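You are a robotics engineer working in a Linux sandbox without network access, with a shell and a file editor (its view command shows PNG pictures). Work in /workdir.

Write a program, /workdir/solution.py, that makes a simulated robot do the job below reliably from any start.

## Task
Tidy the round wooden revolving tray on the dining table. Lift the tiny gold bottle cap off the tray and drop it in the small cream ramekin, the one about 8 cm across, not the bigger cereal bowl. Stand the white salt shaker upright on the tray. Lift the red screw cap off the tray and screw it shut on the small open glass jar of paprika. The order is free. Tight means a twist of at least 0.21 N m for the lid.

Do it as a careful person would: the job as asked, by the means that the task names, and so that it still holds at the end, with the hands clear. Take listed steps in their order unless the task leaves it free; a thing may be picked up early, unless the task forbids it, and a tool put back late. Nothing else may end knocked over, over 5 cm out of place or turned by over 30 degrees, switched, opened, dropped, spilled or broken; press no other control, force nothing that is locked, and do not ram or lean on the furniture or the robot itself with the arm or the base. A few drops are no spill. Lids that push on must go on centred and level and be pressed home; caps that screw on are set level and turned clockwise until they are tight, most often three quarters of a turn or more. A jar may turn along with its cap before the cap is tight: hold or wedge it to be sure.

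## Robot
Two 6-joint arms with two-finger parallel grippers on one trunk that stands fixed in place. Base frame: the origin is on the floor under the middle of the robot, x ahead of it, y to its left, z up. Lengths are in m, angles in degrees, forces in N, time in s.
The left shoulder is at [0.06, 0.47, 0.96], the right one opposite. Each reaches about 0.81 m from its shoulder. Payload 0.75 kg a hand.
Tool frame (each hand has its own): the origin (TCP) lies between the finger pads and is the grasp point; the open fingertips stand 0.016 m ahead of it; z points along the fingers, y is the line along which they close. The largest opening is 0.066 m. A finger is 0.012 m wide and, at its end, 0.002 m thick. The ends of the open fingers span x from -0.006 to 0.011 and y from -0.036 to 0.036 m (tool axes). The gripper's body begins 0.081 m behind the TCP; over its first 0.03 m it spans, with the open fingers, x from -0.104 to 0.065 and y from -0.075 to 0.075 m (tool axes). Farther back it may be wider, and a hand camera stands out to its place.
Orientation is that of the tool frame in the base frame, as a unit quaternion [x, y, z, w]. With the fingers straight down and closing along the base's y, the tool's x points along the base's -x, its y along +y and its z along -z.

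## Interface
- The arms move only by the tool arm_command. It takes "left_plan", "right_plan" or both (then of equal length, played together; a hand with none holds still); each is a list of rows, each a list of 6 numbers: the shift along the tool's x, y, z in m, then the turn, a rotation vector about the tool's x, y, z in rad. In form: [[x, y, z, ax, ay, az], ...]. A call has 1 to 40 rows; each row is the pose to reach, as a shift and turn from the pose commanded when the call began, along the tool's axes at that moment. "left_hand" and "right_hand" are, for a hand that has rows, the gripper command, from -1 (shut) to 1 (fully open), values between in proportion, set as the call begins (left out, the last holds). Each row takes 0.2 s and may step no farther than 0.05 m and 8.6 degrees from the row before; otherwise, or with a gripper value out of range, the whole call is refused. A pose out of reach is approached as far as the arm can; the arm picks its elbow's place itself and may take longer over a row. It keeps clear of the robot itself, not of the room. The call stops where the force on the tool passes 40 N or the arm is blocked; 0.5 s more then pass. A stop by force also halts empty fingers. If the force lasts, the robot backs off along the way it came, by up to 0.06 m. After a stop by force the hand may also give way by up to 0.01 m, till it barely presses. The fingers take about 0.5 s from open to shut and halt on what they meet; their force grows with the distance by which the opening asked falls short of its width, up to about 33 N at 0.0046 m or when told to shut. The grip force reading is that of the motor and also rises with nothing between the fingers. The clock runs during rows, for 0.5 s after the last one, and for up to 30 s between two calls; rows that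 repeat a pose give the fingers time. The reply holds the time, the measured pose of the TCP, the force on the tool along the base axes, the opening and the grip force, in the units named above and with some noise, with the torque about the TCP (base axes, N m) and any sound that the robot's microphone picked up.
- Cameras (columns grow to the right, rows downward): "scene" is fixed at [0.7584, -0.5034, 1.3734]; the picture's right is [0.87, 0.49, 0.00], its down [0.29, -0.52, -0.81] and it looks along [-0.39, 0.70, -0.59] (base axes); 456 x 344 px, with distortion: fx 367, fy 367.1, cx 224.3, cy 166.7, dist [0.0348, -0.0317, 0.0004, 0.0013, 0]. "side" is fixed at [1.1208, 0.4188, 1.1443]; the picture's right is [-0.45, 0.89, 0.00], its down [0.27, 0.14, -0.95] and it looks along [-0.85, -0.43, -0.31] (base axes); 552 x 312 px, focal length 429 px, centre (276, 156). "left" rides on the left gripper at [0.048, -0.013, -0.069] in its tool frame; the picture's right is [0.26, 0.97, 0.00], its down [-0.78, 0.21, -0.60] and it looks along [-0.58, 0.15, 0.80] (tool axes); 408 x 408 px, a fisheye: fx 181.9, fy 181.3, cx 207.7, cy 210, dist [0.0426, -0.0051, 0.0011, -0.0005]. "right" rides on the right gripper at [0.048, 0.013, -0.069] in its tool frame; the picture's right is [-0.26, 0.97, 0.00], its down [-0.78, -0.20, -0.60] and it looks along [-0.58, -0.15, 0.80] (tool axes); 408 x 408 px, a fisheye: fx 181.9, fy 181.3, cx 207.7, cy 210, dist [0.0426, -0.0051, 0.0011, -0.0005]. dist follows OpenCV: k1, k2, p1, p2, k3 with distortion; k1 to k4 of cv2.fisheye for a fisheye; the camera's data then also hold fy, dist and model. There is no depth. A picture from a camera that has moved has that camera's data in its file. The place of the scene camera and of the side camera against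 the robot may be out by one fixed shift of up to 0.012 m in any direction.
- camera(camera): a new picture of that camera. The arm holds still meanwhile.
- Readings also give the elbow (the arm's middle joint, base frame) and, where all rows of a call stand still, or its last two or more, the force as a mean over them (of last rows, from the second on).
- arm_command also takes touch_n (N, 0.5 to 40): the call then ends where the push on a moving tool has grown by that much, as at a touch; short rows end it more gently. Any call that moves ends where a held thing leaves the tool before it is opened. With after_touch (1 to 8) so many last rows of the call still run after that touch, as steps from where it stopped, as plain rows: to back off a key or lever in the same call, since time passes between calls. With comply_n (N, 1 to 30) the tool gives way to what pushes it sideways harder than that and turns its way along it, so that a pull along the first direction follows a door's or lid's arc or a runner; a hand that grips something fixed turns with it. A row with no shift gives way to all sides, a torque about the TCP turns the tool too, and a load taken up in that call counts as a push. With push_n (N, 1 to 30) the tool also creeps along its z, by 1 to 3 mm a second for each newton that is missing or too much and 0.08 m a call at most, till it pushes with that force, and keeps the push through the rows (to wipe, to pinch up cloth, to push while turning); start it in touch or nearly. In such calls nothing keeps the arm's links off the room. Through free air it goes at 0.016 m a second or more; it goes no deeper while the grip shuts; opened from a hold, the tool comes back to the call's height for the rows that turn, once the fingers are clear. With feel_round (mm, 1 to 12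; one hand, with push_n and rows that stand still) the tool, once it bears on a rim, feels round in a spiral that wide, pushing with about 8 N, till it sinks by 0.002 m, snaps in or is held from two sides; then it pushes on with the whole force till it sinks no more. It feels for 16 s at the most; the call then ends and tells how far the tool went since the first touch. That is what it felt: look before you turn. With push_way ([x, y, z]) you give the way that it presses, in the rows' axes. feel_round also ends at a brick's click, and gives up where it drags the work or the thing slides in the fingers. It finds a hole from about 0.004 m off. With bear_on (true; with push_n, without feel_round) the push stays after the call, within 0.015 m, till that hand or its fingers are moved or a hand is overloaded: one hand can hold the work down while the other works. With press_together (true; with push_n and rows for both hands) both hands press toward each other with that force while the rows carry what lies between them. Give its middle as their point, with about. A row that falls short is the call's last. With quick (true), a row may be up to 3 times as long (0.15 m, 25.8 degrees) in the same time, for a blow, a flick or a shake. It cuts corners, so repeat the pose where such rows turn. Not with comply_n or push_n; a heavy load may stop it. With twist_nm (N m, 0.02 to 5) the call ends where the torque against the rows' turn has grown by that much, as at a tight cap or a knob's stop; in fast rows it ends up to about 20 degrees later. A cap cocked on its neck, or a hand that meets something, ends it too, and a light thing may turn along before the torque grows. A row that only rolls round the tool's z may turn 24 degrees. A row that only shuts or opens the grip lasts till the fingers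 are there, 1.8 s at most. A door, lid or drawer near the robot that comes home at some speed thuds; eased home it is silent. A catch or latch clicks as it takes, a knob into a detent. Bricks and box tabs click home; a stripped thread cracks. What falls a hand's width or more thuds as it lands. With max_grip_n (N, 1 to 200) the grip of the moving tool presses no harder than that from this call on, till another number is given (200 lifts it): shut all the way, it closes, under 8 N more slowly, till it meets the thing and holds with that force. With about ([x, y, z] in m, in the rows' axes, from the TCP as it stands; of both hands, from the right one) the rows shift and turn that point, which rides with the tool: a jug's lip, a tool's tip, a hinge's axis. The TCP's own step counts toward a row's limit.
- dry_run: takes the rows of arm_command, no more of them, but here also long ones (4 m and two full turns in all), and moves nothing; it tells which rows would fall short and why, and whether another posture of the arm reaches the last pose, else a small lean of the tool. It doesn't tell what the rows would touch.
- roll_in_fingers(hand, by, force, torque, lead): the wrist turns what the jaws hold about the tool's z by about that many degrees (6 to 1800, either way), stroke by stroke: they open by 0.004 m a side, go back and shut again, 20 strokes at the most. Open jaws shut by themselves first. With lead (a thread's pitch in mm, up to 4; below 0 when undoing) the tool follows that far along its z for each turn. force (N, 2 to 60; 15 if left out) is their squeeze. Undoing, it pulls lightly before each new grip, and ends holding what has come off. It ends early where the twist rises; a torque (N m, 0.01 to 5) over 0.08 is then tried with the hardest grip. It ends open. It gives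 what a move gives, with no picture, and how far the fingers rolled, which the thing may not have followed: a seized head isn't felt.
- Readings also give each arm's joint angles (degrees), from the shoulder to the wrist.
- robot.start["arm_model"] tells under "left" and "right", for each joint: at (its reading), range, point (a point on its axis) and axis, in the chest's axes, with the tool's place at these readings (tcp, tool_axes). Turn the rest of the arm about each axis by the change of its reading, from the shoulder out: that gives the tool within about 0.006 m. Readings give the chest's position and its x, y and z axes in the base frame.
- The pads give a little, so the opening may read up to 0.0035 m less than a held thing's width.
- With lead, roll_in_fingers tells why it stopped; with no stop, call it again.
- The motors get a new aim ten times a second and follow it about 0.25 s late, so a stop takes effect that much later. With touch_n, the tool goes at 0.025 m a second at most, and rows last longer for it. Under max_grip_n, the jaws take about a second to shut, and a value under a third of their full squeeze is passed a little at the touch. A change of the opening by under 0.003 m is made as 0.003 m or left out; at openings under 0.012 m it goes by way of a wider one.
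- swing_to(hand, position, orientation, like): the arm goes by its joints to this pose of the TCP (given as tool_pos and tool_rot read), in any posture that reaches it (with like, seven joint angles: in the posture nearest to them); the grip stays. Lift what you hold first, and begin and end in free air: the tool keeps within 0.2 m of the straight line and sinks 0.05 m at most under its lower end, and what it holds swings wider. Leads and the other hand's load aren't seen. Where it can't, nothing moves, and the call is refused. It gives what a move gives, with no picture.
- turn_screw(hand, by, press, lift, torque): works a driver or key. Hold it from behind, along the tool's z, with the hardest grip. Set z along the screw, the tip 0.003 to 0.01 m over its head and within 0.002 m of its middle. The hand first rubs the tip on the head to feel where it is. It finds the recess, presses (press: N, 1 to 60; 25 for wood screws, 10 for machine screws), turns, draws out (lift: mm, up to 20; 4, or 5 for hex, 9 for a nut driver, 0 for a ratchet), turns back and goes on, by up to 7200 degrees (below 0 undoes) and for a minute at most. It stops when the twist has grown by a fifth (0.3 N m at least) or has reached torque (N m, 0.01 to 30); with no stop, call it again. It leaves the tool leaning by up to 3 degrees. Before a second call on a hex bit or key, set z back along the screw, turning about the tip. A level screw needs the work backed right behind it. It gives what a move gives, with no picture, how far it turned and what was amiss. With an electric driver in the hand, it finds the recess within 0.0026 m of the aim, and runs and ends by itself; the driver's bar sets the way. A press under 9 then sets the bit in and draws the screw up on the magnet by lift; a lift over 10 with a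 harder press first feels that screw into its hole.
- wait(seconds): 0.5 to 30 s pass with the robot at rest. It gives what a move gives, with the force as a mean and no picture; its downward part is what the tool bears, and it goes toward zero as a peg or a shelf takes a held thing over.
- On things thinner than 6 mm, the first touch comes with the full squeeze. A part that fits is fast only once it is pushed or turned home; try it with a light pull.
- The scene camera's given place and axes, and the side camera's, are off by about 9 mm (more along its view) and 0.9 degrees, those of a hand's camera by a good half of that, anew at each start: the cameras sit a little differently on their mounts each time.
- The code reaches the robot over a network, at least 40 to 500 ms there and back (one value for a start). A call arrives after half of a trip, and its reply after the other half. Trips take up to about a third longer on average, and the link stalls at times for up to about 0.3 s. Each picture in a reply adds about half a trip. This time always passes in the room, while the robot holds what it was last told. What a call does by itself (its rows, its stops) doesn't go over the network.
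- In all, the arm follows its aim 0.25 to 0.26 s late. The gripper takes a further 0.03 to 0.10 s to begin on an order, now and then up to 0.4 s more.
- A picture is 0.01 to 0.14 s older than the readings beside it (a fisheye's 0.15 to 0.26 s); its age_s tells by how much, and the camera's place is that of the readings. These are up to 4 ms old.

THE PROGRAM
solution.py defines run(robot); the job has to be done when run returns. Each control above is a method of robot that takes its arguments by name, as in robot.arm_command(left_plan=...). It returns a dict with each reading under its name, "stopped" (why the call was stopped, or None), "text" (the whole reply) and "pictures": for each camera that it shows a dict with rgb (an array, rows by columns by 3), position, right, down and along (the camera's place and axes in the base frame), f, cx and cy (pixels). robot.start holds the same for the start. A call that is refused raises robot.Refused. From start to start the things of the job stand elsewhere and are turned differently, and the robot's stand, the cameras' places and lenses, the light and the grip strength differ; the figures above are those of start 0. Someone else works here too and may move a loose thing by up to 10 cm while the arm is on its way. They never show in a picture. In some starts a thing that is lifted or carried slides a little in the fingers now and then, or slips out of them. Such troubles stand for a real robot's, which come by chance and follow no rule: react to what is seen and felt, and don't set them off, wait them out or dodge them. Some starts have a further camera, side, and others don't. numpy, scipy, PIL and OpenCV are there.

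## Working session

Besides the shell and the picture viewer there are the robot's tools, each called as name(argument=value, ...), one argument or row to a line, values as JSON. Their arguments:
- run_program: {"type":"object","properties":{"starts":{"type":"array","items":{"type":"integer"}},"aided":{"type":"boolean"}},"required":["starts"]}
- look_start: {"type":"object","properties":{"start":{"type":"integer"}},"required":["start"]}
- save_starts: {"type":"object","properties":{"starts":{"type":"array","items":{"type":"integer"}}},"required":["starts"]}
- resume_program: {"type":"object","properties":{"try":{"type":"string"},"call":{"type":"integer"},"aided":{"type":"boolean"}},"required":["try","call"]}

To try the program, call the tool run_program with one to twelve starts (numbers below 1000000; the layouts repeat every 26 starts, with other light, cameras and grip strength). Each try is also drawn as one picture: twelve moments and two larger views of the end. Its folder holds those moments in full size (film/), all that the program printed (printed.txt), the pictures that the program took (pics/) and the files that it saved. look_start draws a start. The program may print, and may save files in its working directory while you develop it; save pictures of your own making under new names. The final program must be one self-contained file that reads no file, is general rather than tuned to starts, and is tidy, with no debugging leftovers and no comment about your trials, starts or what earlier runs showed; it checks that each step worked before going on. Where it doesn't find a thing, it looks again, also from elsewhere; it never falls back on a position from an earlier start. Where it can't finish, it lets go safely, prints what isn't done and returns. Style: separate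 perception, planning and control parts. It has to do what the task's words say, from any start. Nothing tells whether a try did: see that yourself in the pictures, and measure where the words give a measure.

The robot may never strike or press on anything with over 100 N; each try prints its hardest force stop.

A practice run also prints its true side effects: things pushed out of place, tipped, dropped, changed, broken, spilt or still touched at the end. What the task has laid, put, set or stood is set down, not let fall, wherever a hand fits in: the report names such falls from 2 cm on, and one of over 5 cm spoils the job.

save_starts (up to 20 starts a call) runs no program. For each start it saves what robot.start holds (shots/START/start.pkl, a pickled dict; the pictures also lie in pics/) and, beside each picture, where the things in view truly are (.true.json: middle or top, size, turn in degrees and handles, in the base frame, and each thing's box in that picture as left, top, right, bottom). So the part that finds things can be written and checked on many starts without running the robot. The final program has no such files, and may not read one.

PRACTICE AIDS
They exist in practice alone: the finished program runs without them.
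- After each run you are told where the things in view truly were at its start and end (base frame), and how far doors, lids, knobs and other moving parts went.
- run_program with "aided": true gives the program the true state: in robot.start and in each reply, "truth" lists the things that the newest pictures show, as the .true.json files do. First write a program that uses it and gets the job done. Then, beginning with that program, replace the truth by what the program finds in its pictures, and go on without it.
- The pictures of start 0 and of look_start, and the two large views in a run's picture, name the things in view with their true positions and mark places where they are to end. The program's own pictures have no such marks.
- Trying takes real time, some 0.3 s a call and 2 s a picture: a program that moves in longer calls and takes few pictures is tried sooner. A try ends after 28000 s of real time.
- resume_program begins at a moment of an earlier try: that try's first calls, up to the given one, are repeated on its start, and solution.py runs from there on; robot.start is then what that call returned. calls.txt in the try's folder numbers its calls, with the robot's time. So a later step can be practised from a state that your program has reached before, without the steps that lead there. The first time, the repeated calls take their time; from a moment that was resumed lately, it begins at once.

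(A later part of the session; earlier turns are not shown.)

run_program(
  starts=[7,52,53,54,57,62,65,69,71,74],
  aided=true,
)

```text
start 7: the program ran to its end; ended at 88 s after 55 calls; force stops 0; side effects: none; picture: runs/018_start7/film.png
truly, at the start (base frame, m): bottle cap middle [0.573, 0.155, 0.78], turned 22.0 degrees; ramekin middle [0.292, 0.398, 0.77], turned -7.0 degrees; salt shaker middle [0.643, -0.113, 0.791], turned 141.0 degrees; middle of the revolving tray top [0.501, 0.135, 0.777], turned 45.0 degrees; spice jar middle [0.266, 0.197, 0.8], turned -97.0 degrees; lid middle [0.417, 0.149, 0.786], turned 45.0 degrees; revolving tray top middle [0.501, 0.135, 0.772], turned to -0.0 degrees (shut 0.0, open 360.0); blue dish cloth middle [0.621, 0.438, 0.751], its own corners [[0.843, 0.448, 0.751], [0.62, 0.652, 0.752], [0.41, 0.432, 0.751], [0.633, 0.227, 0.751]], 100% lying open
truly, at the end (base frame, m): bottle cap middle [0.573, 0.155, 0.78], turned 22.0 degrees; ramekin middle [0.292, 0.398, 0.77], turned -7.0 degrees; salt shaker middle [0.643, -0.113, 0.791], turned 141.0 degrees; middle of the revolving tray top [0.501, 0.135, 0.777], turned 45.0 degrees; spice jar middle [0.266, 0.197, 0.8], turned -97.0 degrees; mug middle [0.784, -0.201, 0.796], turned -115.0 degrees; revolving tray top middle [0.501, 0.135, 0.772], turned to -0.0 degrees (shut 0.0, open 360.0); teaspoon middle [0.873, -0.287, 0.753], turned 50.0 degrees; sugar tin lid middle [0.883, 0.107, 0.831], turned 45.0 degrees; sugar tin middle [0.883, 0.107, 0.787], turned 45.0 degrees; lid middle [0.417, 0.149, 0.786], turned 45.0 degrees; pepper shaker middle [0.968, 0.022, 0.791], turned 45.0 degrees; bottle of hot sauce middle [1.039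, -0.049, 0.825], turned 45.0 degrees
truly, parts that move: revolving tray top turns from 0 (shut) to 360 (open) degrees: -0 at the start, -0 to -0 on the way, -0 at the end
calib 3915 5.6 call 28 table 0.10950682886576166
[ 0.55  0.34 -0.33 -1.65  1.32  1.01] [-4.68 -0.6  -3.7 ] [-0.34 -0.   -0.02]
[ 0.59 -0.04  0.41 -2.05 -0.12  0.24] [ 1.52  4.02 -3.98] [-0.24  0.03 -0.02]
friction [array([[-0.02, -0.24,  0.53,  0.24, -0.23, -0.06],
       [ 0.13,  0.95,  0.3 ,  0.17,  0.16,  0.13]]), array([[-0.01, -1.83, -0.59,  0.01,  0.22,  0.  ],
       [ 0.12,  1.12,  0.64,  0.13,  0.26,  0.13]])]

start 52: the program ran to its end; ended at 74 s after 54 calls; force stops 0; side effects: none; picture: runs/018_start52/film.png
truly, at the start (base frame, m): bottle cap middle [0.661, 0.119, 0.78], turned 167.0 degrees; ramekin middle [0.332, 0.31, 0.77], turned 108.0 degrees; salt shaker middle [0.643, -0.132, 0.791], turned 64.0 degrees; middle of the revolving tray top [0.582, 0.054, 0.777], turned 45.0 degrees; spice jar middle [0.383, 0.087, 0.8], turned 165.0 degrees; blue dish cloth middle [0.621, 0.438, 0.751], its own corners [[0.843, 0.448, 0.751], [0.62, 0.652, 0.752], [0.41, 0.432, 0.751], [0.633, 0.227, 0.751]], 100% lying open; lid middle [0.497, 0.068, 0.786], turned 45.0 degrees; revolving tray top middle [0.582, 0.054, 0.772], turned to -0.0 degrees (shut 0.0, open 360.0)
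truly, at the end (base frame, m): bottle cap middle [0.661, 0.119, 0.78], turned 167.0 degrees; ramekin middle [0.332, 0.31, 0.77], turned 108.0 degrees; salt shaker middle [0.608, -0.188, 0.791], turned 78.0 degrees; middle of the revolving tray top [0.582, 0.054, 0.777], turned 45.0 degrees; spice jar middle [0.383, 0.087, 0.8], turned 165.0 degrees; mug middle [0.784, -0.201, 0.796], turned -115.0 degrees; revolving tray top middle [0.582, 0.054, 0.772], turned to -0.0 degrees (shut 0.0, open 360.0); lid middle [0.497, 0.068, 0.786], turned 45.0 degrees; teaspoon middle [0.873, -0.287, 0.753], turned 50.0 degrees; sugar tin lid middle [0.964, 0.026, 0.831], turned 45.0 degrees; sugar tin middle [0.964, 0.026, 0.787], turned 45.0 degrees; pepper shaker middle [1.049, -0.059, 0.791], turned 45.0 degrees
truly, parts that move: revolving tray top turns from 0 (shut) to 360 (open) degrees: -0 at the start, -0 to -0 on the way, -0 at the end
calib 3079 8.1 call 27 table 2.930630439701696
[ 0.16 -0.2  -0.22  0.67  0.79  0.28] [ 0.71 -2.95 -9.63] [ 0.04 -0.07  0.01]
[-0.06 -0.49  0.4  -1.29  1.71 -1.26] [-1.06 -1.   -6.5 ] [ 0.31 -0.15 -0.04]
friction [array([[-0.03, -0.46,  0.43,  0.19, -0.35, -0.03],
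       [ 0.11,  1.22,  0.38,  0.18,  0.23,  0.2 ]]), array([[ 0.26, -1.07,  0.12, -0.66, -0.12,  0.39],
       [ 0.12,  1.46,  0.47,  0.12,  0.23,  0.16]])]

start 53: the program ran to its end; ended at 73 s after 54 calls; force stops 0; side effects: none; picture: runs/018_start53/film.png
truly, at the start (base frame, m): bottle cap middle [0.479, -0.226, 0.78], turned 80.0 degrees; ramekin middle [0.593, 0.075, 0.77], turned -78.0 degrees; salt shaker middle [0.425, -0.412, 0.791], turned -17.0 degrees; middle of the revolving tray top [0.45, -0.194, 0.777], turned 0.0 degrees; spice jar middle [0.318, 0.059, 0.8], turned 132.0 degrees; lid middle [0.4, -0.124, 0.786], turned 0.0 degrees; revolving tray top middle [0.45, -0.194, 0.772], turned to -0.0 degrees (shut 0.0, open 360.0); sugar tin lid middle [0.7, -0.484, 0.831], turned 0.0 degrees; sugar tin middle [0.7, -0.484, 0.787], turned 0.0 degrees; mug middle [0.413, -0.696, 0.796], turned -160.0 degrees; pepper shaker middle [0.7, -0.604, 0.791], turned 0.0 degrees
truly, at the end (base frame, m): bottle cap middle [0.479, -0.226, 0.78], turned 80.0 degrees; ramekin middle [0.593, 0.075, 0.77], turned -78.0 degrees; salt shaker middle [0.425, -0.412, 0.791], turned -17.0 degrees; middle of the revolving tray top [0.45, -0.194, 0.777], turned 0.0 degrees; spice jar middle [0.318, 0.059, 0.8], turned 132.0 degrees; revolving tray top middle [0.45, -0.194, 0.772], turned to -0.0 degrees (shut 0.0, open 360.0); sugar tin lid middle [0.7, -0.484, 0.831], turned 0.0 degrees; mug middle [0.413, -0.696, 0.796], turned -160.0 degrees; lid middle [0.4, -0.124, 0.786], turned 0.0 degrees; sugar tin middle [0.7, -0.484, 0.787], turned 0.0 degrees; pepper shaker middle [0.7, -0.604, 0.791], turned 0.0 degrees; bottle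 of hot sauce middle [0.7, -0.704, 0.825], turned 0.0 degrees; teaspoon middle [0.415, -0.82, 0.753], turned 5.0 degrees
truly, parts that move: revolving tray top turns from 0 (shut) to 360 (open) degrees: -0 at the start, -0 to -0 on the way, -0 at the end
calib 4244 9.1 call 27 table -0.26293578401855
[-0.76  0.17 -0.32  0.91  1.02 -1.9 ] [ 6.74  4.34 -2.99] [-0.24  0.    0.02]
[ 0.34  0.31 -0.6   0.54 -0.92  2.57] [ 1.34  6.16 -6.1 ] [-0.23  0.32  0.04]
friction [array([[ 0.12, -0.2 ,  0.41, -0.31, -0.4 ,  0.11],
       [ 0.12,  1.22,  0.23,  0.15,  0.2 ,  0.16]]), array([[ 0.04, -0.24,  0.09,  0.1 , -0.13, -0.09],
       [ 0.11,  1.1 ,  0.39,  0.2 ,  0.17,  0.19]])]

start 54: the program ran to its end; ended at 90 s after 54 calls; force stops 0; side effects: crown cap was dragged, not carried; picture: runs/018_start54/film.png
truly, at the start (base frame, m): bottle cap middle [0.508, 0.201, 0.78], turned 140.0 degrees; ramekin middle [0.39, 0.361, 0.77], turned 111.0 degrees; salt shaker middle [0.604, -0.108, 0.791], turned -63.0 degrees; middle of the revolving tray top [0.503, 0.134, 0.777], turned 45.0 degrees; spice jar middle [0.227, 0.334, 0.8], turned 21.0 degrees; lid middle [0.418, 0.148, 0.786], turned 45.0 degrees; revolving tray top middle [0.503, 0.134, 0.772], turned to -0.0 degrees (shut 0.0, open 360.0)
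truly, at the end (base frame, m): bottle cap middle [0.456, 0.259, 0.78], turned 141.0 degrees; ramekin middle [0.39, 0.361, 0.77], turned 111.0 degrees; salt shaker middle [0.604, -0.108, 0.791], turned -63.0 degrees; middle of the revolving tray top [0.503, 0.134, 0.777], turned 45.0 degrees; spice jar middle [0.227, 0.334, 0.8], turned 21.0 degrees; mug middle [0.784, -0.201, 0.796], turned -115.0 degrees; revolving tray top middle [0.503, 0.134, 0.772], turned to 0.0 degrees (shut 0.0, open 360.0); lid middle [0.418, 0.148, 0.786], turned 45.0 degrees; sugar tin lid middle [0.885, 0.105, 0.831], turned 45.0 degrees; teaspoon middle [0.873, -0.287, 0.753], turned 50.0 degrees; sugar tin middle [0.885, 0.105, 0.787], turned 45.0 degrees; pepper shaker middle [0.969, 0.02, 0.791], turned 45.0 degrees
truly, parts that move: revolving tray top turns from 0 (shut) to 360 (open) degrees: -0 at the start, -0 to -0 on the way, 0 at the end
calib 4336 5.9 call 27 table -1.8137274077591043
[-0.82  0.07  0.01  1.93  0.52  0.55] [-4.04 -3.47 -1.63] [-0.33 -0.12  0.01]
[-0.92  0.    0.07  3.4  -0.02 -2.31] [ 6.18 10.19 -2.07] [-0.5   0.42 -0.13]
friction [array([[-0.03, -0.36, -0.05,  0.14, -0.15, -0.07],
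       [ 0.13,  1.06,  0.47,  0.19,  0.31,  0.22]]), array([[ 0.34, -0.22, -0.89, -0.68,  0.27,  0.3 ],
       [ 0.13,  1.42,  0.19,  0.1 ,  0.13,  0.25]])]

start 57: the program ran to its end; ended at 70 s after 54 calls; force stops 0; side effects: none; picture: runs/018_start57/film.png
truly, at the start (base frame, m): bottle cap middle [0.546, -0.021, 0.78], turned 22.0 degrees; ramekin middle [0.437, 0.229, 0.77], turned -39.0 degrees; salt shaker middle [0.626, -0.15, 0.791], turned 20.0 degrees; middle of the revolving tray top [0.586, 0.05, 0.777], turned 45.0 degrees; spice jar middle [0.339, 0.206, 0.8], turned -131.0 degrees; lid middle [0.501, 0.064, 0.786], turned 45.0 degrees
truly, at the end (base frame, m): bottle cap middle [0.546, -0.021, 0.78], turned 22.0 degrees; ramekin middle [0.437, 0.229, 0.77], turned -39.0 degrees; salt shaker middle [0.626, -0.15, 0.791], turned 20.0 degrees; middle of the revolving tray top [0.586, 0.05, 0.777], turned 45.0 degrees; spice jar middle [0.339, 0.206, 0.8], turned -131.0 degrees; mug middle [0.784, -0.201, 0.796], turned -115.0 degrees; revolving tray top middle [0.586, 0.05, 0.772], turned to -0.0 degrees (shut 0.0, open 360.0); lid middle [0.501, 0.064, 0.786], turned 45.0 degrees; teaspoon middle [0.873, -0.287, 0.753], turned 50.0 degrees; sugar tin lid middle [0.968, 0.022, 0.831], turned 45.0 degrees; sugar tin middle [0.968, 0.022, 0.787], turned 45.0 degrees
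truly, parts that move: revolving tray top turns from 0 (shut) to 360 (open) degrees: -0 at the start, -0 to -0 on the way, -0 at the end
calib 2561 6.8 call 27 table -0.8745608883518043
[-0.51  0.24 -0.22  1.53  0.15  0.38] [  5.51  -2.11 -11.59] [ 0.16 -0.09 -0.01]
[-0.12  0.22 -0.23  0.69 -0.37 -1.32] [ 2.79  5.04 -3.79] [-0.63 -0.05 -0.07]
friction [array([[ 0.04, -0.62,  0.2 , -0.06, -0.13,  0.09],
       [ 0.12,  0.93,  0.44,  0.2 ,  0.24,  0.22]]), array([[-0.24, -1.34, -0.72,  0.85,  0.05, -0.19],
       [ 0.15,  1.56,  0.35,  0.18,  0.12,  0.11]])]

start 62: the program ran to its end; ended at 79 s after 55 calls; force stops 0; side effects: crown cap was dragged, not carried; picture: runs/018_start62/film.png
truly, at the start (base frame, m): bottle cap middle [0.414, 0.113, 0.78], turned -63.0 degrees; ramekin middle [0.337, 0.393, 0.77], turned 47.0 degrees; salt shaker middle [0.542, -0.068, 0.791], turned -60.0 degrees; middle of the revolving tray top [0.436, 0.201, 0.777], turned 45.0 degrees; spice jar middle [0.285, 0.315, 0.8], turned -52.0 degrees; lid middle [0.351, 0.215, 0.786], turned 45.0 degrees; revolving tray top middle [0.436, 0.201, 0.772], turned to -0.0 degrees (shut 0.0, open 360.0); blue dish cloth middle [0.621, 0.438, 0.751], its own corners [[0.843, 0.448, 0.751], [0.619, 0.652, 0.752], [0.41, 0.432, 0.751], [0.633, 0.228, 0.751]], 100% lying open
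truly, at the end (base frame, m): bottle cap middle [0.466, 0.198, 0.78], turned -61.0 degrees; ramekin middle [0.337, 0.393, 0.77], turned 47.0 degrees; salt shaker middle [0.542, -0.068, 0.791], turned -60.0 degrees; middle of the revolving tray top [0.436, 0.201, 0.777], turned 45.0 degrees; spice jar middle [0.285, 0.315, 0.8], turned -52.0 degrees; mug middle [0.784, -0.2, 0.796], turned -115.0 degrees; revolving tray top middle [0.436, 0.201, 0.772], turned to -0.0 degrees (shut 0.0, open 360.0); lid middle [0.351, 0.215, 0.786], turned 45.0 degrees; sugar tin lid middle [0.817, 0.173, 0.831], turned 45.0 degrees; sugar tin middle [0.817, 0.173, 0.787], turned 45.0 degrees; pepper shaker middle [0.902, 0.088, 0.791], turned 45.0 degrees; teaspoon middle [0.873, -0.287, 0.753], turned 50.0 degrees
truly, parts that move: revolving tray top turns from 0 (shut) to 360 (open) degrees: -0 at the start, -0 to -0 on the way, -0 at the end
calib 3773 5.5 call 28 table -4.94292140043087
[ 0.42  0.69 -0.47 -0.19 -0.17 -1.57] [-4.76  2.79 -2.53] [-0.44 -0.11  0.04]
[-1.04  0.32  0.13  2.07  0.16 -0.17] [-2.64 -3.41 -3.9 ] [-0.11 -0.38  0.01]
friction [array([[ 0.03, -0.36,  0.02,  0.17, -0.12, -0.15],
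       [ 0.14,  1.01,  0.36,  0.18,  0.26,  0.26]]), array([[-0.03, -1.51, -0.64, -0.02, -0.  ,  0.06],
       [ 0.14,  0.97,  0.62,  0.12,  0.21,  0.17]])]

start 65: the program ran to its end; ended at 73 s after 54 calls; force stops 0; side effects: none; picture: runs/018_start65/film.png
truly, at the start (base frame, m): bottle cap middle [0.484, -0.126, 0.78], turned 178.0 degrees; ramekin middle [0.537, 0.039, 0.77], turned 119.0 degrees; salt shaker middle [0.422, -0.445, 0.791], turned 103.0 degrees; middle of the revolving tray top [0.45, -0.202, 0.777], turned 0.0 degrees; spice jar middle [0.412, 0.068, 0.8], turned -151.0 degrees; lid middle [0.4, -0.132, 0.786], turned 0.0 degrees; revolving tray top middle [0.45, -0.202, 0.772], turned to -0.0 degrees (shut 0.0, open 360.0)
truly, at the end (base frame, m): bottle cap middle [0.484, -0.126, 0.78], turned 178.0 degrees; ramekin middle [0.537, 0.039, 0.77], turned 119.0 degrees; salt shaker middle [0.422, -0.445, 0.791], turned 103.0 degrees; middle of the revolving tray top [0.45, -0.202, 0.777], turned 0.0 degrees; spice jar middle [0.412, 0.068, 0.8], turned -151.0 degrees; mug middle [0.413, -0.696, 0.796], turned -160.0 degrees; revolving tray top middle [0.45, -0.202, 0.772], turned to -0.0 degrees (shut 0.0, open 360.0); sugar tin lid middle [0.7, -0.492, 0.831], turned 0.0 degrees; sugar tin middle [0.7, -0.492, 0.787], turned 0.0 degrees; lid middle [0.4, -0.132, 0.786], turned 0.0 degrees; pepper shaker middle [0.7, -0.612, 0.791], turned 0.0 degrees; bottle of hot sauce middle [0.7, -0.712, 0.825], turned 0.0 degrees; teaspoon middle [0.415, -0.82, 0.753], turned 5.0 degrees
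truly, parts that move: revolving tray top turns from 0 (shut) to 360 (open) degrees: -0 at the start, -0 to -0 on the way, -0 at the end
calib 4922 5.1 call 27 table 0.9539850066297826
[ 0.41  0.59 -0.79 -0.78  0.83  3.16] [-0.84  3.93  2.38] [ 0.15 -0.22 -0.12]
[-0.41 -0.05  0.02  0.96  0.09  2.23] [-4.58  1.66  7.77] [-0.23 -0.25  0.05]
friction [array([[ 0.21, -0.07, -0.11, -0.44, -0.03,  0.22],
       [ 0.12,  1.26,  0.53,  0.11,  0.33,  0.18]]), array([[ 0.1 , -0.26, -0.27, -0.42,  0.06,  0.26],
       [ 0.12,  0.85,  0.55,  0.2 ,  0.3 ,  0.18]])]

start 69: the program ran to its end; ended at 88 s after 54 calls; force stops 0; side effects: none; picture: runs/018_start69/film.png
truly, at the start (base frame, m): bottle cap middle [0.615, -0.065, 0.78], turned 32.0 degrees; ramekin middle [0.344, 0.356, 0.77], turned -169.0 degrees; salt shaker middle [0.626, -0.145, 0.791], turned 140.0 degrees; middle of the revolving tray top [0.589, 0.047, 0.777], turned 45.0 degrees; spice jar middle [0.29, 0.188, 0.8], turned 37.0 degrees; lid middle [0.504, 0.061, 0.786], turned 45.0 degrees; revolving tray top middle [0.589, 0.047, 0.772], turned to -0.0 degrees (shut 0.0, open 360.0); blue dish cloth middle [0.621, 0.438, 0.751], its own corners [[0.843, 0.448, 0.751], [0.62, 0.652, 0.752], [0.41, 0.432, 0.751], [0.633, 0.227, 0.751]], 100% lying open
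truly, at the end (base frame, m): bottle cap middle [0.615, -0.065, 0.78], turned 32.0 degrees; ramekin middle [0.344, 0.356, 0.77], turned -169.0 degrees; salt shaker middle [0.626, -0.145, 0.791], turned 140.0 degrees; middle of the revolving tray top [0.589, 0.047, 0.777], turned 45.0 degrees; spice jar middle [0.29, 0.188, 0.8], turned 37.0 degrees; mug middle [0.784, -0.201, 0.796], turned -115.0 degrees; revolving tray top middle [0.589, 0.047, 0.772], turned to -0.0 degrees (shut 0.0, open 360.0); lid middle [0.504, 0.061, 0.786], turned 45.0 degrees; teaspoon middle [0.873, -0.287, 0.753], turned 50.0 degrees; sugar tin lid middle [0.971, 0.019, 0.831], turned 45.0 degrees; sugar tin middle [0.971, 0.019, 0.787], turned 45.0 degrees
truly, parts that move: revolving tray top turns from 0 (shut) to 360 (open) degrees: -0 at the start, -0 to -0 on the way, -0 at the end
calib 3010 4.9 call 27 table 1.9129652588098385
[-1.04  0.06 -0.58  3.55  1.96  3.19] [-4.96  0.82  4.07] [-0.09 -0.17 -0.09]
[ 1.21  0.   -0.37 -4.64  1.48  2.06] [ 0.36 -3.13  0.53] [0.25 0.15 0.08]
friction [array([[-0.  , -0.55,  0.22, -0.02, -0.15, -0.05],
       [ 0.12,  0.91,  0.5 ,  0.23,  0.26,  0.26]]), array([[-0.2 , -1.26,  0.11,  0.9 , -0.15, -0.23],
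       [ 0.18,  1.12,  0.22,  0.11,  0.2 ,  0.2 ]])]

start 71: the program ran to its end; ended at 78 s after 54 calls; force stops 0; side effects: crown cap was dragged, not carried; picture: runs/018_start71/film.png
truly, at the start (base frame, m): bottle cap middle [0.534, -0.175, 0.78], turned -52.0 degrees; ramekin middle [0.572, 0.074, 0.77], turned 168.0 degrees; salt shaker middle [0.432, -0.359, 0.791], turned -30.0 degrees; middle of the revolving tray top [0.45, -0.16, 0.777], turned 0.0 degrees; spice jar middle [0.426, 0.036, 0.8], turned -63.0 degrees; revolving tray top middle [0.45, -0.16, 0.772], turned to -0.0 degrees (shut 0.0, open 360.0); sugar tin lid middle [0.7, -0.45, 0.831], turned 0.0 degrees; lid middle [0.4, -0.09, 0.786], turned 0.0 degrees; sugar tin middle [0.7, -0.45, 0.787], turned 0.0 degrees; mug middle [0.413, -0.696, 0.796], turned -160.0 degrees; blue dish cloth middle [0.749, -0.129, 0.751], its own corners [[0.913, -0.279, 0.751], [0.899, 0.023, 0.752], [0.595, 0.015, 0.751], [0.609, -0.287, 0.751]], 100% lying open
truly, at the end (base frame, m): bottle cap middle [0.535, -0.076, 0.78], turned -49.0 degrees; ramekin middle [0.572, 0.074, 0.77], turned 168.0 degrees; salt shaker middle [0.432, -0.359, 0.791], turned -30.0 degrees; middle of the revolving tray top [0.45, -0.16, 0.777], turned 0.0 degrees; spice jar middle [0.426, 0.036, 0.8], turned -63.0 degrees; revolving tray top middle [0.45, -0.16, 0.772], turned to 0.0 degrees (shut 0.0, open 360.0); sugar tin lid middle [0.7, -0.45, 0.831], turned 0.0 degrees; lid middle [0.4, -0.09, 0.786], turned 0.0 degrees; sugar tin middle [0.7, -0.45, 0.787], turned 0.0 degrees; mug middle [0.413, -0.696, 0.796], turned -160.0 degrees; pepper shaker middle [0.7, -0.57, 0.791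], turned 0.0 degrees; bottle of hot sauce middle [0.7, -0.67, 0.825], turned 0.0 degrees; blue dish cloth middle [0.749, -0.129, 0.751], its own corners [[0.913, -0.279, 0.751], [0.899, 0.023, 0.752], [0.595, 0.015, 0.751], [0.609, -0.287, 0.751]], 100% lying open
truly, parts that move: revolving tray top turns from 0 (shut) to 360 (open) degrees: -0 at the start, -0 to -0 on the way, 0 at the end
calib 5046 6.0 call 27 table 2.732992533370088
[ 1.66  0.2  -0.26 -4.14  0.49  1.49] [-4.02  3.53  6.72] [-0.16  0.17 -0.06]
[-1.08 -0.05 -0.04  2.97  1.61 -1.69] [-0.4   1.15  2.72] [ 0.23 -0.55 -0.06]
friction [array([[ 0.29, -0.5 ,  0.14, -0.7 , -0.28,  0.33],
       [ 0.13,  1.18,  0.26,  0.16,  0.16,  0.16]]), array([[-0.04, -0.01, -0.24,  0.2 , -0.02, -0.05],
       [ 0.11,  0.99,  0.33,  0.18,  0.23,  0.21]])]

start 74: the program ran to its end; ended at 72 s after 54 calls; force stops 0; side effects: none; picture: runs/018_start74/film.png
truly, at the start (base frame, m): bottle cap middle [0.541, 0.077, 0.78], turned 121.0 degrees; ramekin middle [0.228, 0.326, 0.77], turned 147.0 degrees; salt shaker middle [0.573, -0.142, 0.791], turned 13.0 degrees; middle of the revolving tray top [0.484, 0.153, 0.777], turned 45.0 degrees; spice jar middle [0.341, 0.353, 0.8], turned 4.0 degrees; lid middle [0.399, 0.167, 0.786], turned 45.0 degrees; blue dish cloth middle [0.621, 0.438, 0.751], its own corners [[0.843, 0.448, 0.751], [0.62, 0.652, 0.752], [0.41, 0.432, 0.751], [0.633, 0.227, 0.751]], 100% lying open; revolving tray top middle [0.484, 0.153, 0.772], turned to -0.0 degrees (shut 0.0, open 360.0)
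truly, at the end (base frame, m): bottle cap middle [0.541, 0.077, 0.78], turned 121.0 degrees; ramekin middle [0.228, 0.326, 0.77], turned 147.0 degrees; salt shaker middle [0.573, -0.142, 0.791], turned 13.0 degrees; middle of the revolving tray top [0.484, 0.153, 0.777], turned 45.0 degrees; spice jar middle [0.341, 0.353, 0.8], turned 4.0 degrees; mug middle [0.784, -0.201, 0.796], turned -115.0 degrees; revolving tray top middle [0.484, 0.153, 0.772], turned to -0.0 degrees (shut 0.0, open 360.0); teaspoon middle [0.873, -0.287, 0.753], turned 50.0 degrees; lid middle [0.399, 0.167, 0.786], turned 45.0 degrees; sugar tin lid middle [0.866, 0.124, 0.831], turned 45.0 degrees; sugar tin middle [0.866, 0.124, 0.787], turned 45.0 degrees; pepper shaker middle [0.95, 0.039, 0.791], turned 45.0 degrees
truly, parts that move: revolving tray top turns from 0 (shut) to 360 (open) degrees: -0 at the start, -0 to -0 on the way, -0 at the end
calib 3660 5.4 call 27 table -0.06652046455384115
[ 0.18  0.55 -0.77 -2.82 -0.76 -3.7 ] [  5.23  -0.87 -10.19] [ 0.2  -0.47  0.11]
[ 0.42 -0.2  -0.03  0.41 -0.84  2.54] [ 4.35  2.23 -2.27] [ 0.03 -0.56  0.07]
friction [array([[-0.08, -0.51,  0.15,  0.5 , -0.09, -0.33],
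       [ 0.12,  1.01,  0.5 ,  0.18,  0.29,  0.17]]), array([[-0.19, -1.54,  0.33,  0.65, -0.27, -0.18],
       [ 0.13,  1.12,  0.5 ,  0.14,  0.2 ,  0.23]])]
```

```bash
cd /workdir; ls; ls dev dev/src; wc -l dev/src/*; cat dev/build.sh; cat dev/src/a_head.py dev/src/b_geom.py
```

```text
dev
pics
runs
shots
solution.py
start0
dev:
__pycache__
build.sh
epi.py
errfit.py
exp.py
geo.py
kin0.py
lag.py
lag2.py
lib0.py
mont.py
rec.py
s1.png
s2.png
sfm.py
sfm_005_start1.pkl
sfm_005_start28.pkl
sfm_005_start7.pkl
sheet.py
sol.py
src
summary.py

dev/src:
a_head.py
b_geom.py
c_cam.py
e_plan.py
f_ctrl.py
   20 dev/src/a_head.py
  106 dev/src/b_geom.py
  143 dev/src/c_cam.py
   54 dev/src/e_plan.py
  196 dev/src/f_ctrl.py
  519 total
#!/bin/bash
cd /workdir/dev; cat src/*.py > sol.py; python3 -c "import sol"
"""Tidy the revolving tray: bottle cap into the ramekin, red cap onto the jar, salt shaker onto the tray.

Lengths are in metres and angles in radians. Poses are 4 x 4 matrices in the table frame: the
robot's base frame, raised so that the table top is z = 0.
"""
import itertools

import cv2
import numpy as np
from scipy.spatial.transform import Rotation

SIDES = ("left", "right")
UP = np.array([0.0, 0.0, 1.0])
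DEG = np.pi / 180


class Trouble(Exception):
    """A step could not be done."""


# ======================================================================================
# Geometry
# ======================================================================================

def unit(v):
    return v / np.maximum(np.linalg.norm(v, axis=-1, keepdims=True), 1e-12)


def wrap(angle):
    return (angle + np.pi) % (2 * np.pi) - np.pi


def turn(rotvec):
    return cv2.Rodrigues(np.asarray(rotvec, float))[0]


def rotvec_of(matrix):
    return Rotation.from_matrix(matrix).as_rotvec()


def make_pose(position, rotation=np.eye(3)):
    pose = np.eye(4)
    pose[:3, :3], pose[:3, 3] = rotation, position
    return pose


def inverse(pose):
    return make_pose(-pose[:3, :3].T @ pose[:3, 3], pose[:3, :3].T)


def carry(pose, points):
    return np.asarray(points, float) @ pose[:3, :3].T + pose[:3, 3]


def raised(pose, height):
    return make_pose(height * UP) @ pose


def swivel(pivot, rotvec):
    """The motion that turns by rotvec about the point pivot."""
    rotation = turn(rotvec)
    return make_pose(pivot - rotation @ pivot, rotation)


def between(start, end):
    """The shift and rotation vector, along the table frame's axes, from one pose to another."""
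    return np.r_[end[:3, 3] - start[:3, 3], rotvec_of(end[:3, :3] @ start[:3, :3].T)]


def nudged(pose, step):
    return make_pose(pose[:3, 3] + step[:3], turn(step[3:]) @ pose[:3, :3])


def from_axes(axes):
    """The rotation nearest to three rounded axes."""
    u, _, vt = np.linalg.svd(np.array(axes, float).T)
    return u @ vt


class Chain:
    """The kinematics of one arm, in the base frame."""

    def __init__(self, model, chest):
        real = [i for i, axis in enumerate(model["axis"]) if any(axis)]
        self.index = real
        self.rest = np.array(model["at"])[real] * DEG
        self.limits = np.array(model["range"])[real] * DEG
        self.points = np.array(model["point"])[real] + chest
        self.axes = unit(np.array(model["axis"])[real])
        self.tool = make_pose(np.array(model["tcp"]) + chest, from_axes(model["tool_axes"]))
        self.shoulder = self.points[1]
        self.hand_length = np.linalg.norm(self.tool[:3, 3] - self.points[4])
        self.span = np.linalg.norm(np.diff(self.points[[1, 2, 4]], axis=0), axis=1).sum()

    def forward(self, angles):
        """The tool's pose, the joints' places and the joints' axes."""
        motion, points, axes = np.eye(4), [], []
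        for point, axis, angle in zip(self.points, self.axes, angles - self.rest):
            points.append(carry(motion, point))
            axes.append(motion[:3, :3] @ axis)
            motion = motion @ swivel(point, axis * angle)
        return motion @ self.tool, np.array(points), np.array(axes)

    def _slopes(self, angles):
        tool, points, axes = self.forward(angles)
        return tool, np.vstack([np.cross(axes, tool[:3, 3] - points).T, axes.T])

    def solve(self, pose, angles):
        """The joint angles near the given ones that bring the tool to pose."""
        for _ in range(40):
            tool, slopes = self._slopes(angles)
            error = between(tool, pose)
            if np.abs(error).max() < 1e-5:
                break
            step = np.linalg.solve(slopes.T @ slopes + 1e-5 * np.eye(6), slopes.T @ error)
            angles = angles + step / max(1.0, np.abs(step).max() / 0.3)
        return angles

    def blend(self, pose, angles):
        """The joint angles that best agree with a rounded reading of the pose and of the angles."""
        tool, slopes = self._slopes(angles)
        weight = np.repeat([1 / 0.0001, 1 / (0.07 * DEG)], 3) ** 2
        normal = slopes.T @ (slopes * weight[:, None]) + np.eye(6) / (0.035 * DEG) ** 2
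        return angles + np.linalg.solve(normal, slopes.T @ (weight * between(tool, pose)))
```

```bash
cd /workdir; cat dev/src/c_cam.py
```

```text
# ======================================================================================
# Perception: cameras and calibration
# ======================================================================================

class View:
    """A picture with its camera's lens and place."""

    def __init__(self, picture):
        self.rgb = np.ascontiguousarray(picture["rgb"])
        self.pose = make_pose(picture["position"], from_axes([picture[k] for k in ("right", "down", "along")]))
        self.focal = np.array([picture["f"], picture.get("fy", picture["f"])], float)
        self.centre = np.array([picture["cx"], picture["cy"]], float)
        self.fisheye = picture.get("model") == "fisheye"
        self.dist = np.array(picture.get("dist", np.zeros(5)), float)

    @property
    def eye(self):
        return self.pose[:3, 3]

    def _bend(self, angle):
        return 1 + sum(k * angle ** (2 * i + 2) for i, k in enumerate(self.dist))

    def project(self, points):
        local = (np.asarray(points, float) - self.eye) @ self.pose[:3, :3]
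        if self.fisheye:
            radius = np.hypot(local[..., 0], local[..., 1]) + 1e-12
            angle = np.minimum(np.arctan2(radius, local[..., 2]), 1.6)
            flat = local[..., :2] * (angle * self._bend(angle) / radius)[..., None]
        else:
            k1, k2, p1, p2, k3 = self.dist
            x, y = np.moveaxis(np.clip(local[..., :2] / np.maximum(local[..., 2:], 1e-6), -1.2, 1.2), -1, 0)
            r2 = x * x + y * y
            gain = 1 + r2 * (k1 + r2 * (k2 + r2 * k3))
            flat = np.stack([x * gain + 2 * p1 * x * y + p2 * (r2 + 2 * x * x),
                             y * gain + p1 * (r2 + 2 * y * y) + 2 * p2 * x * y], -1)
        return flat * self.focal + self.centre

    def bearings(self, pixels):
        """Unit rays through the pixels of a hand camera, along the camera's own axes."""
        flat = (np.asarray(pixels, float) - self.centre) / self.focal
        angle = bent = np.linalg.norm(flat, axis=-1, keepdims=True) + 1e-12
        for _ in range(8):
            angle = bent / self._bend(angle)
        return np.concatenate([flat * np.sin(angle) / bent, np.cos(angle)], -1)


class Calibration:
    """What the readings get wrong: each joint's zero, each hand camera's mount, the table's height.

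    Features matched between the hand cameras' pictures must be seen along rays that meet, and
    those on the table top must meet in one level plane.
    """

    SPREAD = np.r_[np.tile([2 * DEG] * 6 + [0.004] * 3 + [0.35 * DEG] * 3, 2), 0.01]
    USUAL_TABLE_HEIGHT = 0.75

    def __init__(self, chains):
        self.chains = chains
        self.values = np.zeros(len(self.SPREAD))

    def _of(self, side):
        return self.values[12 * SIDES.index(side):][:12]

    @property
    def to_table(self):
        return make_pose(-(self.USUAL_TABLE_HEIGHT + self.values[-1]) * UP)

    def zeros(self, side):
        return self._of(side)[:6]

    def tool_pose(self, side, angles):
        return self.to_table @ self.chains[side].forward(angles + self.zeros(side))[0]

    def camera_pose(self, side, angles, read_pose):
        mount = inverse(self.chains[side].forward(angles)[0]) @ read_pose
        return self.tool_pose(side, angles) @ nudged(mount, self._of(side)[6:])

    def fit(self, shots):
        """Fits to shots, a list of (side, joint angles, view as read); gives the agreeing matches' count."""
        features = [self._features(view) for _, _, view in shots]
        for gate, scales in ((0.2, (0.06, 0.04, 0.02, 0.01, 0.006, 0.004, 0.003)), (0.02, (0.003,) + (0.002,) * 5)):
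            matches = self._match(features, self._poses(shots), gate)
            for scale in scales:
                self._improve(shots, matches, scale, with_table=gate < 0.1)
        return int((np.abs(self._misfit(shots, matches)[0]) < 0.004).sum())

    def _poses(self, shots):
        return np.array([self.camera_pose(side, angles, view.pose) for side, angles, view in shots])

    @staticmethod
    def _features(view):
        lit = (cv2.medianBlur(view.rgb.max(2), 9) > 60).astype(np.uint8)
        sift = cv2.SIFT_create(1200, contrastThreshold=0.008, edgeThreshold=8, enable_precise_upscale=True)
        points, looks = sift.detectAndCompute(cv2.cvtColor(view.rgb, cv2.COLOR_RGB2GRAY),
                                              cv2.erode(lit, np.ones((7, 7), np.uint8)))
        if len(points) < 2:
            return np.zeros((0, 3)), np.zeros((0, 128))
        return view.bearings([p.pt for p in points]), np.sqrt(looks / looks.sum(1, keepdims=True))

    @staticmethod
    def _match(features, poses, gate):
        found = [np.zeros((0, 8))]
        for i, j in itertools.combinations(range(len(poses)), 2):
            (rays_i, looks_i), (rays_j, looks_j) = features[i], features[j]
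            if not (len(rays_i) and len(rays_j)):
                continue
            planes = unit(np.cross(rays_i @ poses[i, :3, :3].T, poses[j, :3, 3] - poses[i, :3, 3]))
            unlike = np.sqrt(np.maximum(0, 2 - 2 * looks_i @ looks_j.T))
            unlike[np.abs(planes @ poses[j, :3, :3] @ rays_j.T) > gate] = 9
            best, second = np.partition(unlike, 1, axis=1)[:, :2].T
            mate = unlike.argmin(1)
            keep = (best < 0.8 * second) & (best < 0.45) & (unlike.argmin(0)[mate] == np.arange(len(mate)))
            keep &= np.linalg.norm(rays_i - rays_j[mate], axis=1) > 0.02    # else it rides with the hand
            found.append(np.c_[np.tile([i, j], (keep.sum(), 1)), rays_i[keep], rays_j[mate[keep]]])
        return np.vstack(found)

    def _misfit(self, shots, matches):
        """For each match, as angles: by how much its rays miss each other, and miss on the table top."""
        poses = self._poses(shots)
        first, second = poses[matches[:, 0].astype(int)], poses[matches[:, 1].astype(int)]
        u = np.einsum("nij,nj->ni", first[:, :3, :3], matches[:, 2:5])
        v = np.einsum("nij,nj->ni", second[:, :3, :3], matches[:, 5:8])
        base = second[:, :3, 3] - first[:, :3, 3]
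        across_u, across_v = np.cross(base, u), np.cross(base, v)
        miss = (across_u * v).sum(1) / np.sqrt((across_u ** 2 + across_v ** 2).sum(1) + 1e-12)
        on_table = u * (first[:, 2, 3] / np.maximum(-u[:, 2], 1e-3))[:, None]
        along = (np.cross(unit(on_table - base), v) * unit(across_u)).sum(1) / 2
        return miss, np.where((u[:, 2] < -0.5) & (v[:, 2] < -0.5), along, 1.0)

    def _improve(self, shots, matches, scale, with_table):
        misfit = np.concatenate(self._misfit(shots, matches))
        weight = 1 / (1 + (misfit / scale) ** 2) ** 2
        weight[len(matches):] *= weight[:len(matches)] * with_table
        weight /= (3 * scale) ** 2
        slopes = np.zeros((len(misfit), len(self.values)))
        for k in range(len(self.values)):
            self.values[k] += 1e-6
            slopes[:, k] = (np.concatenate(self._misfit(shots, matches)) - misfit) / 1e-6
            self.values[k] -= 1e-6
        normal = slopes.T @ (slopes * weight[:, None]) + np.diag(self.SPREAD ** -2)
        self.values -= np.linalg.solve(normal, slopes.T @ (weight * misfit) + self.values / self.SPREAD ** 2)
```

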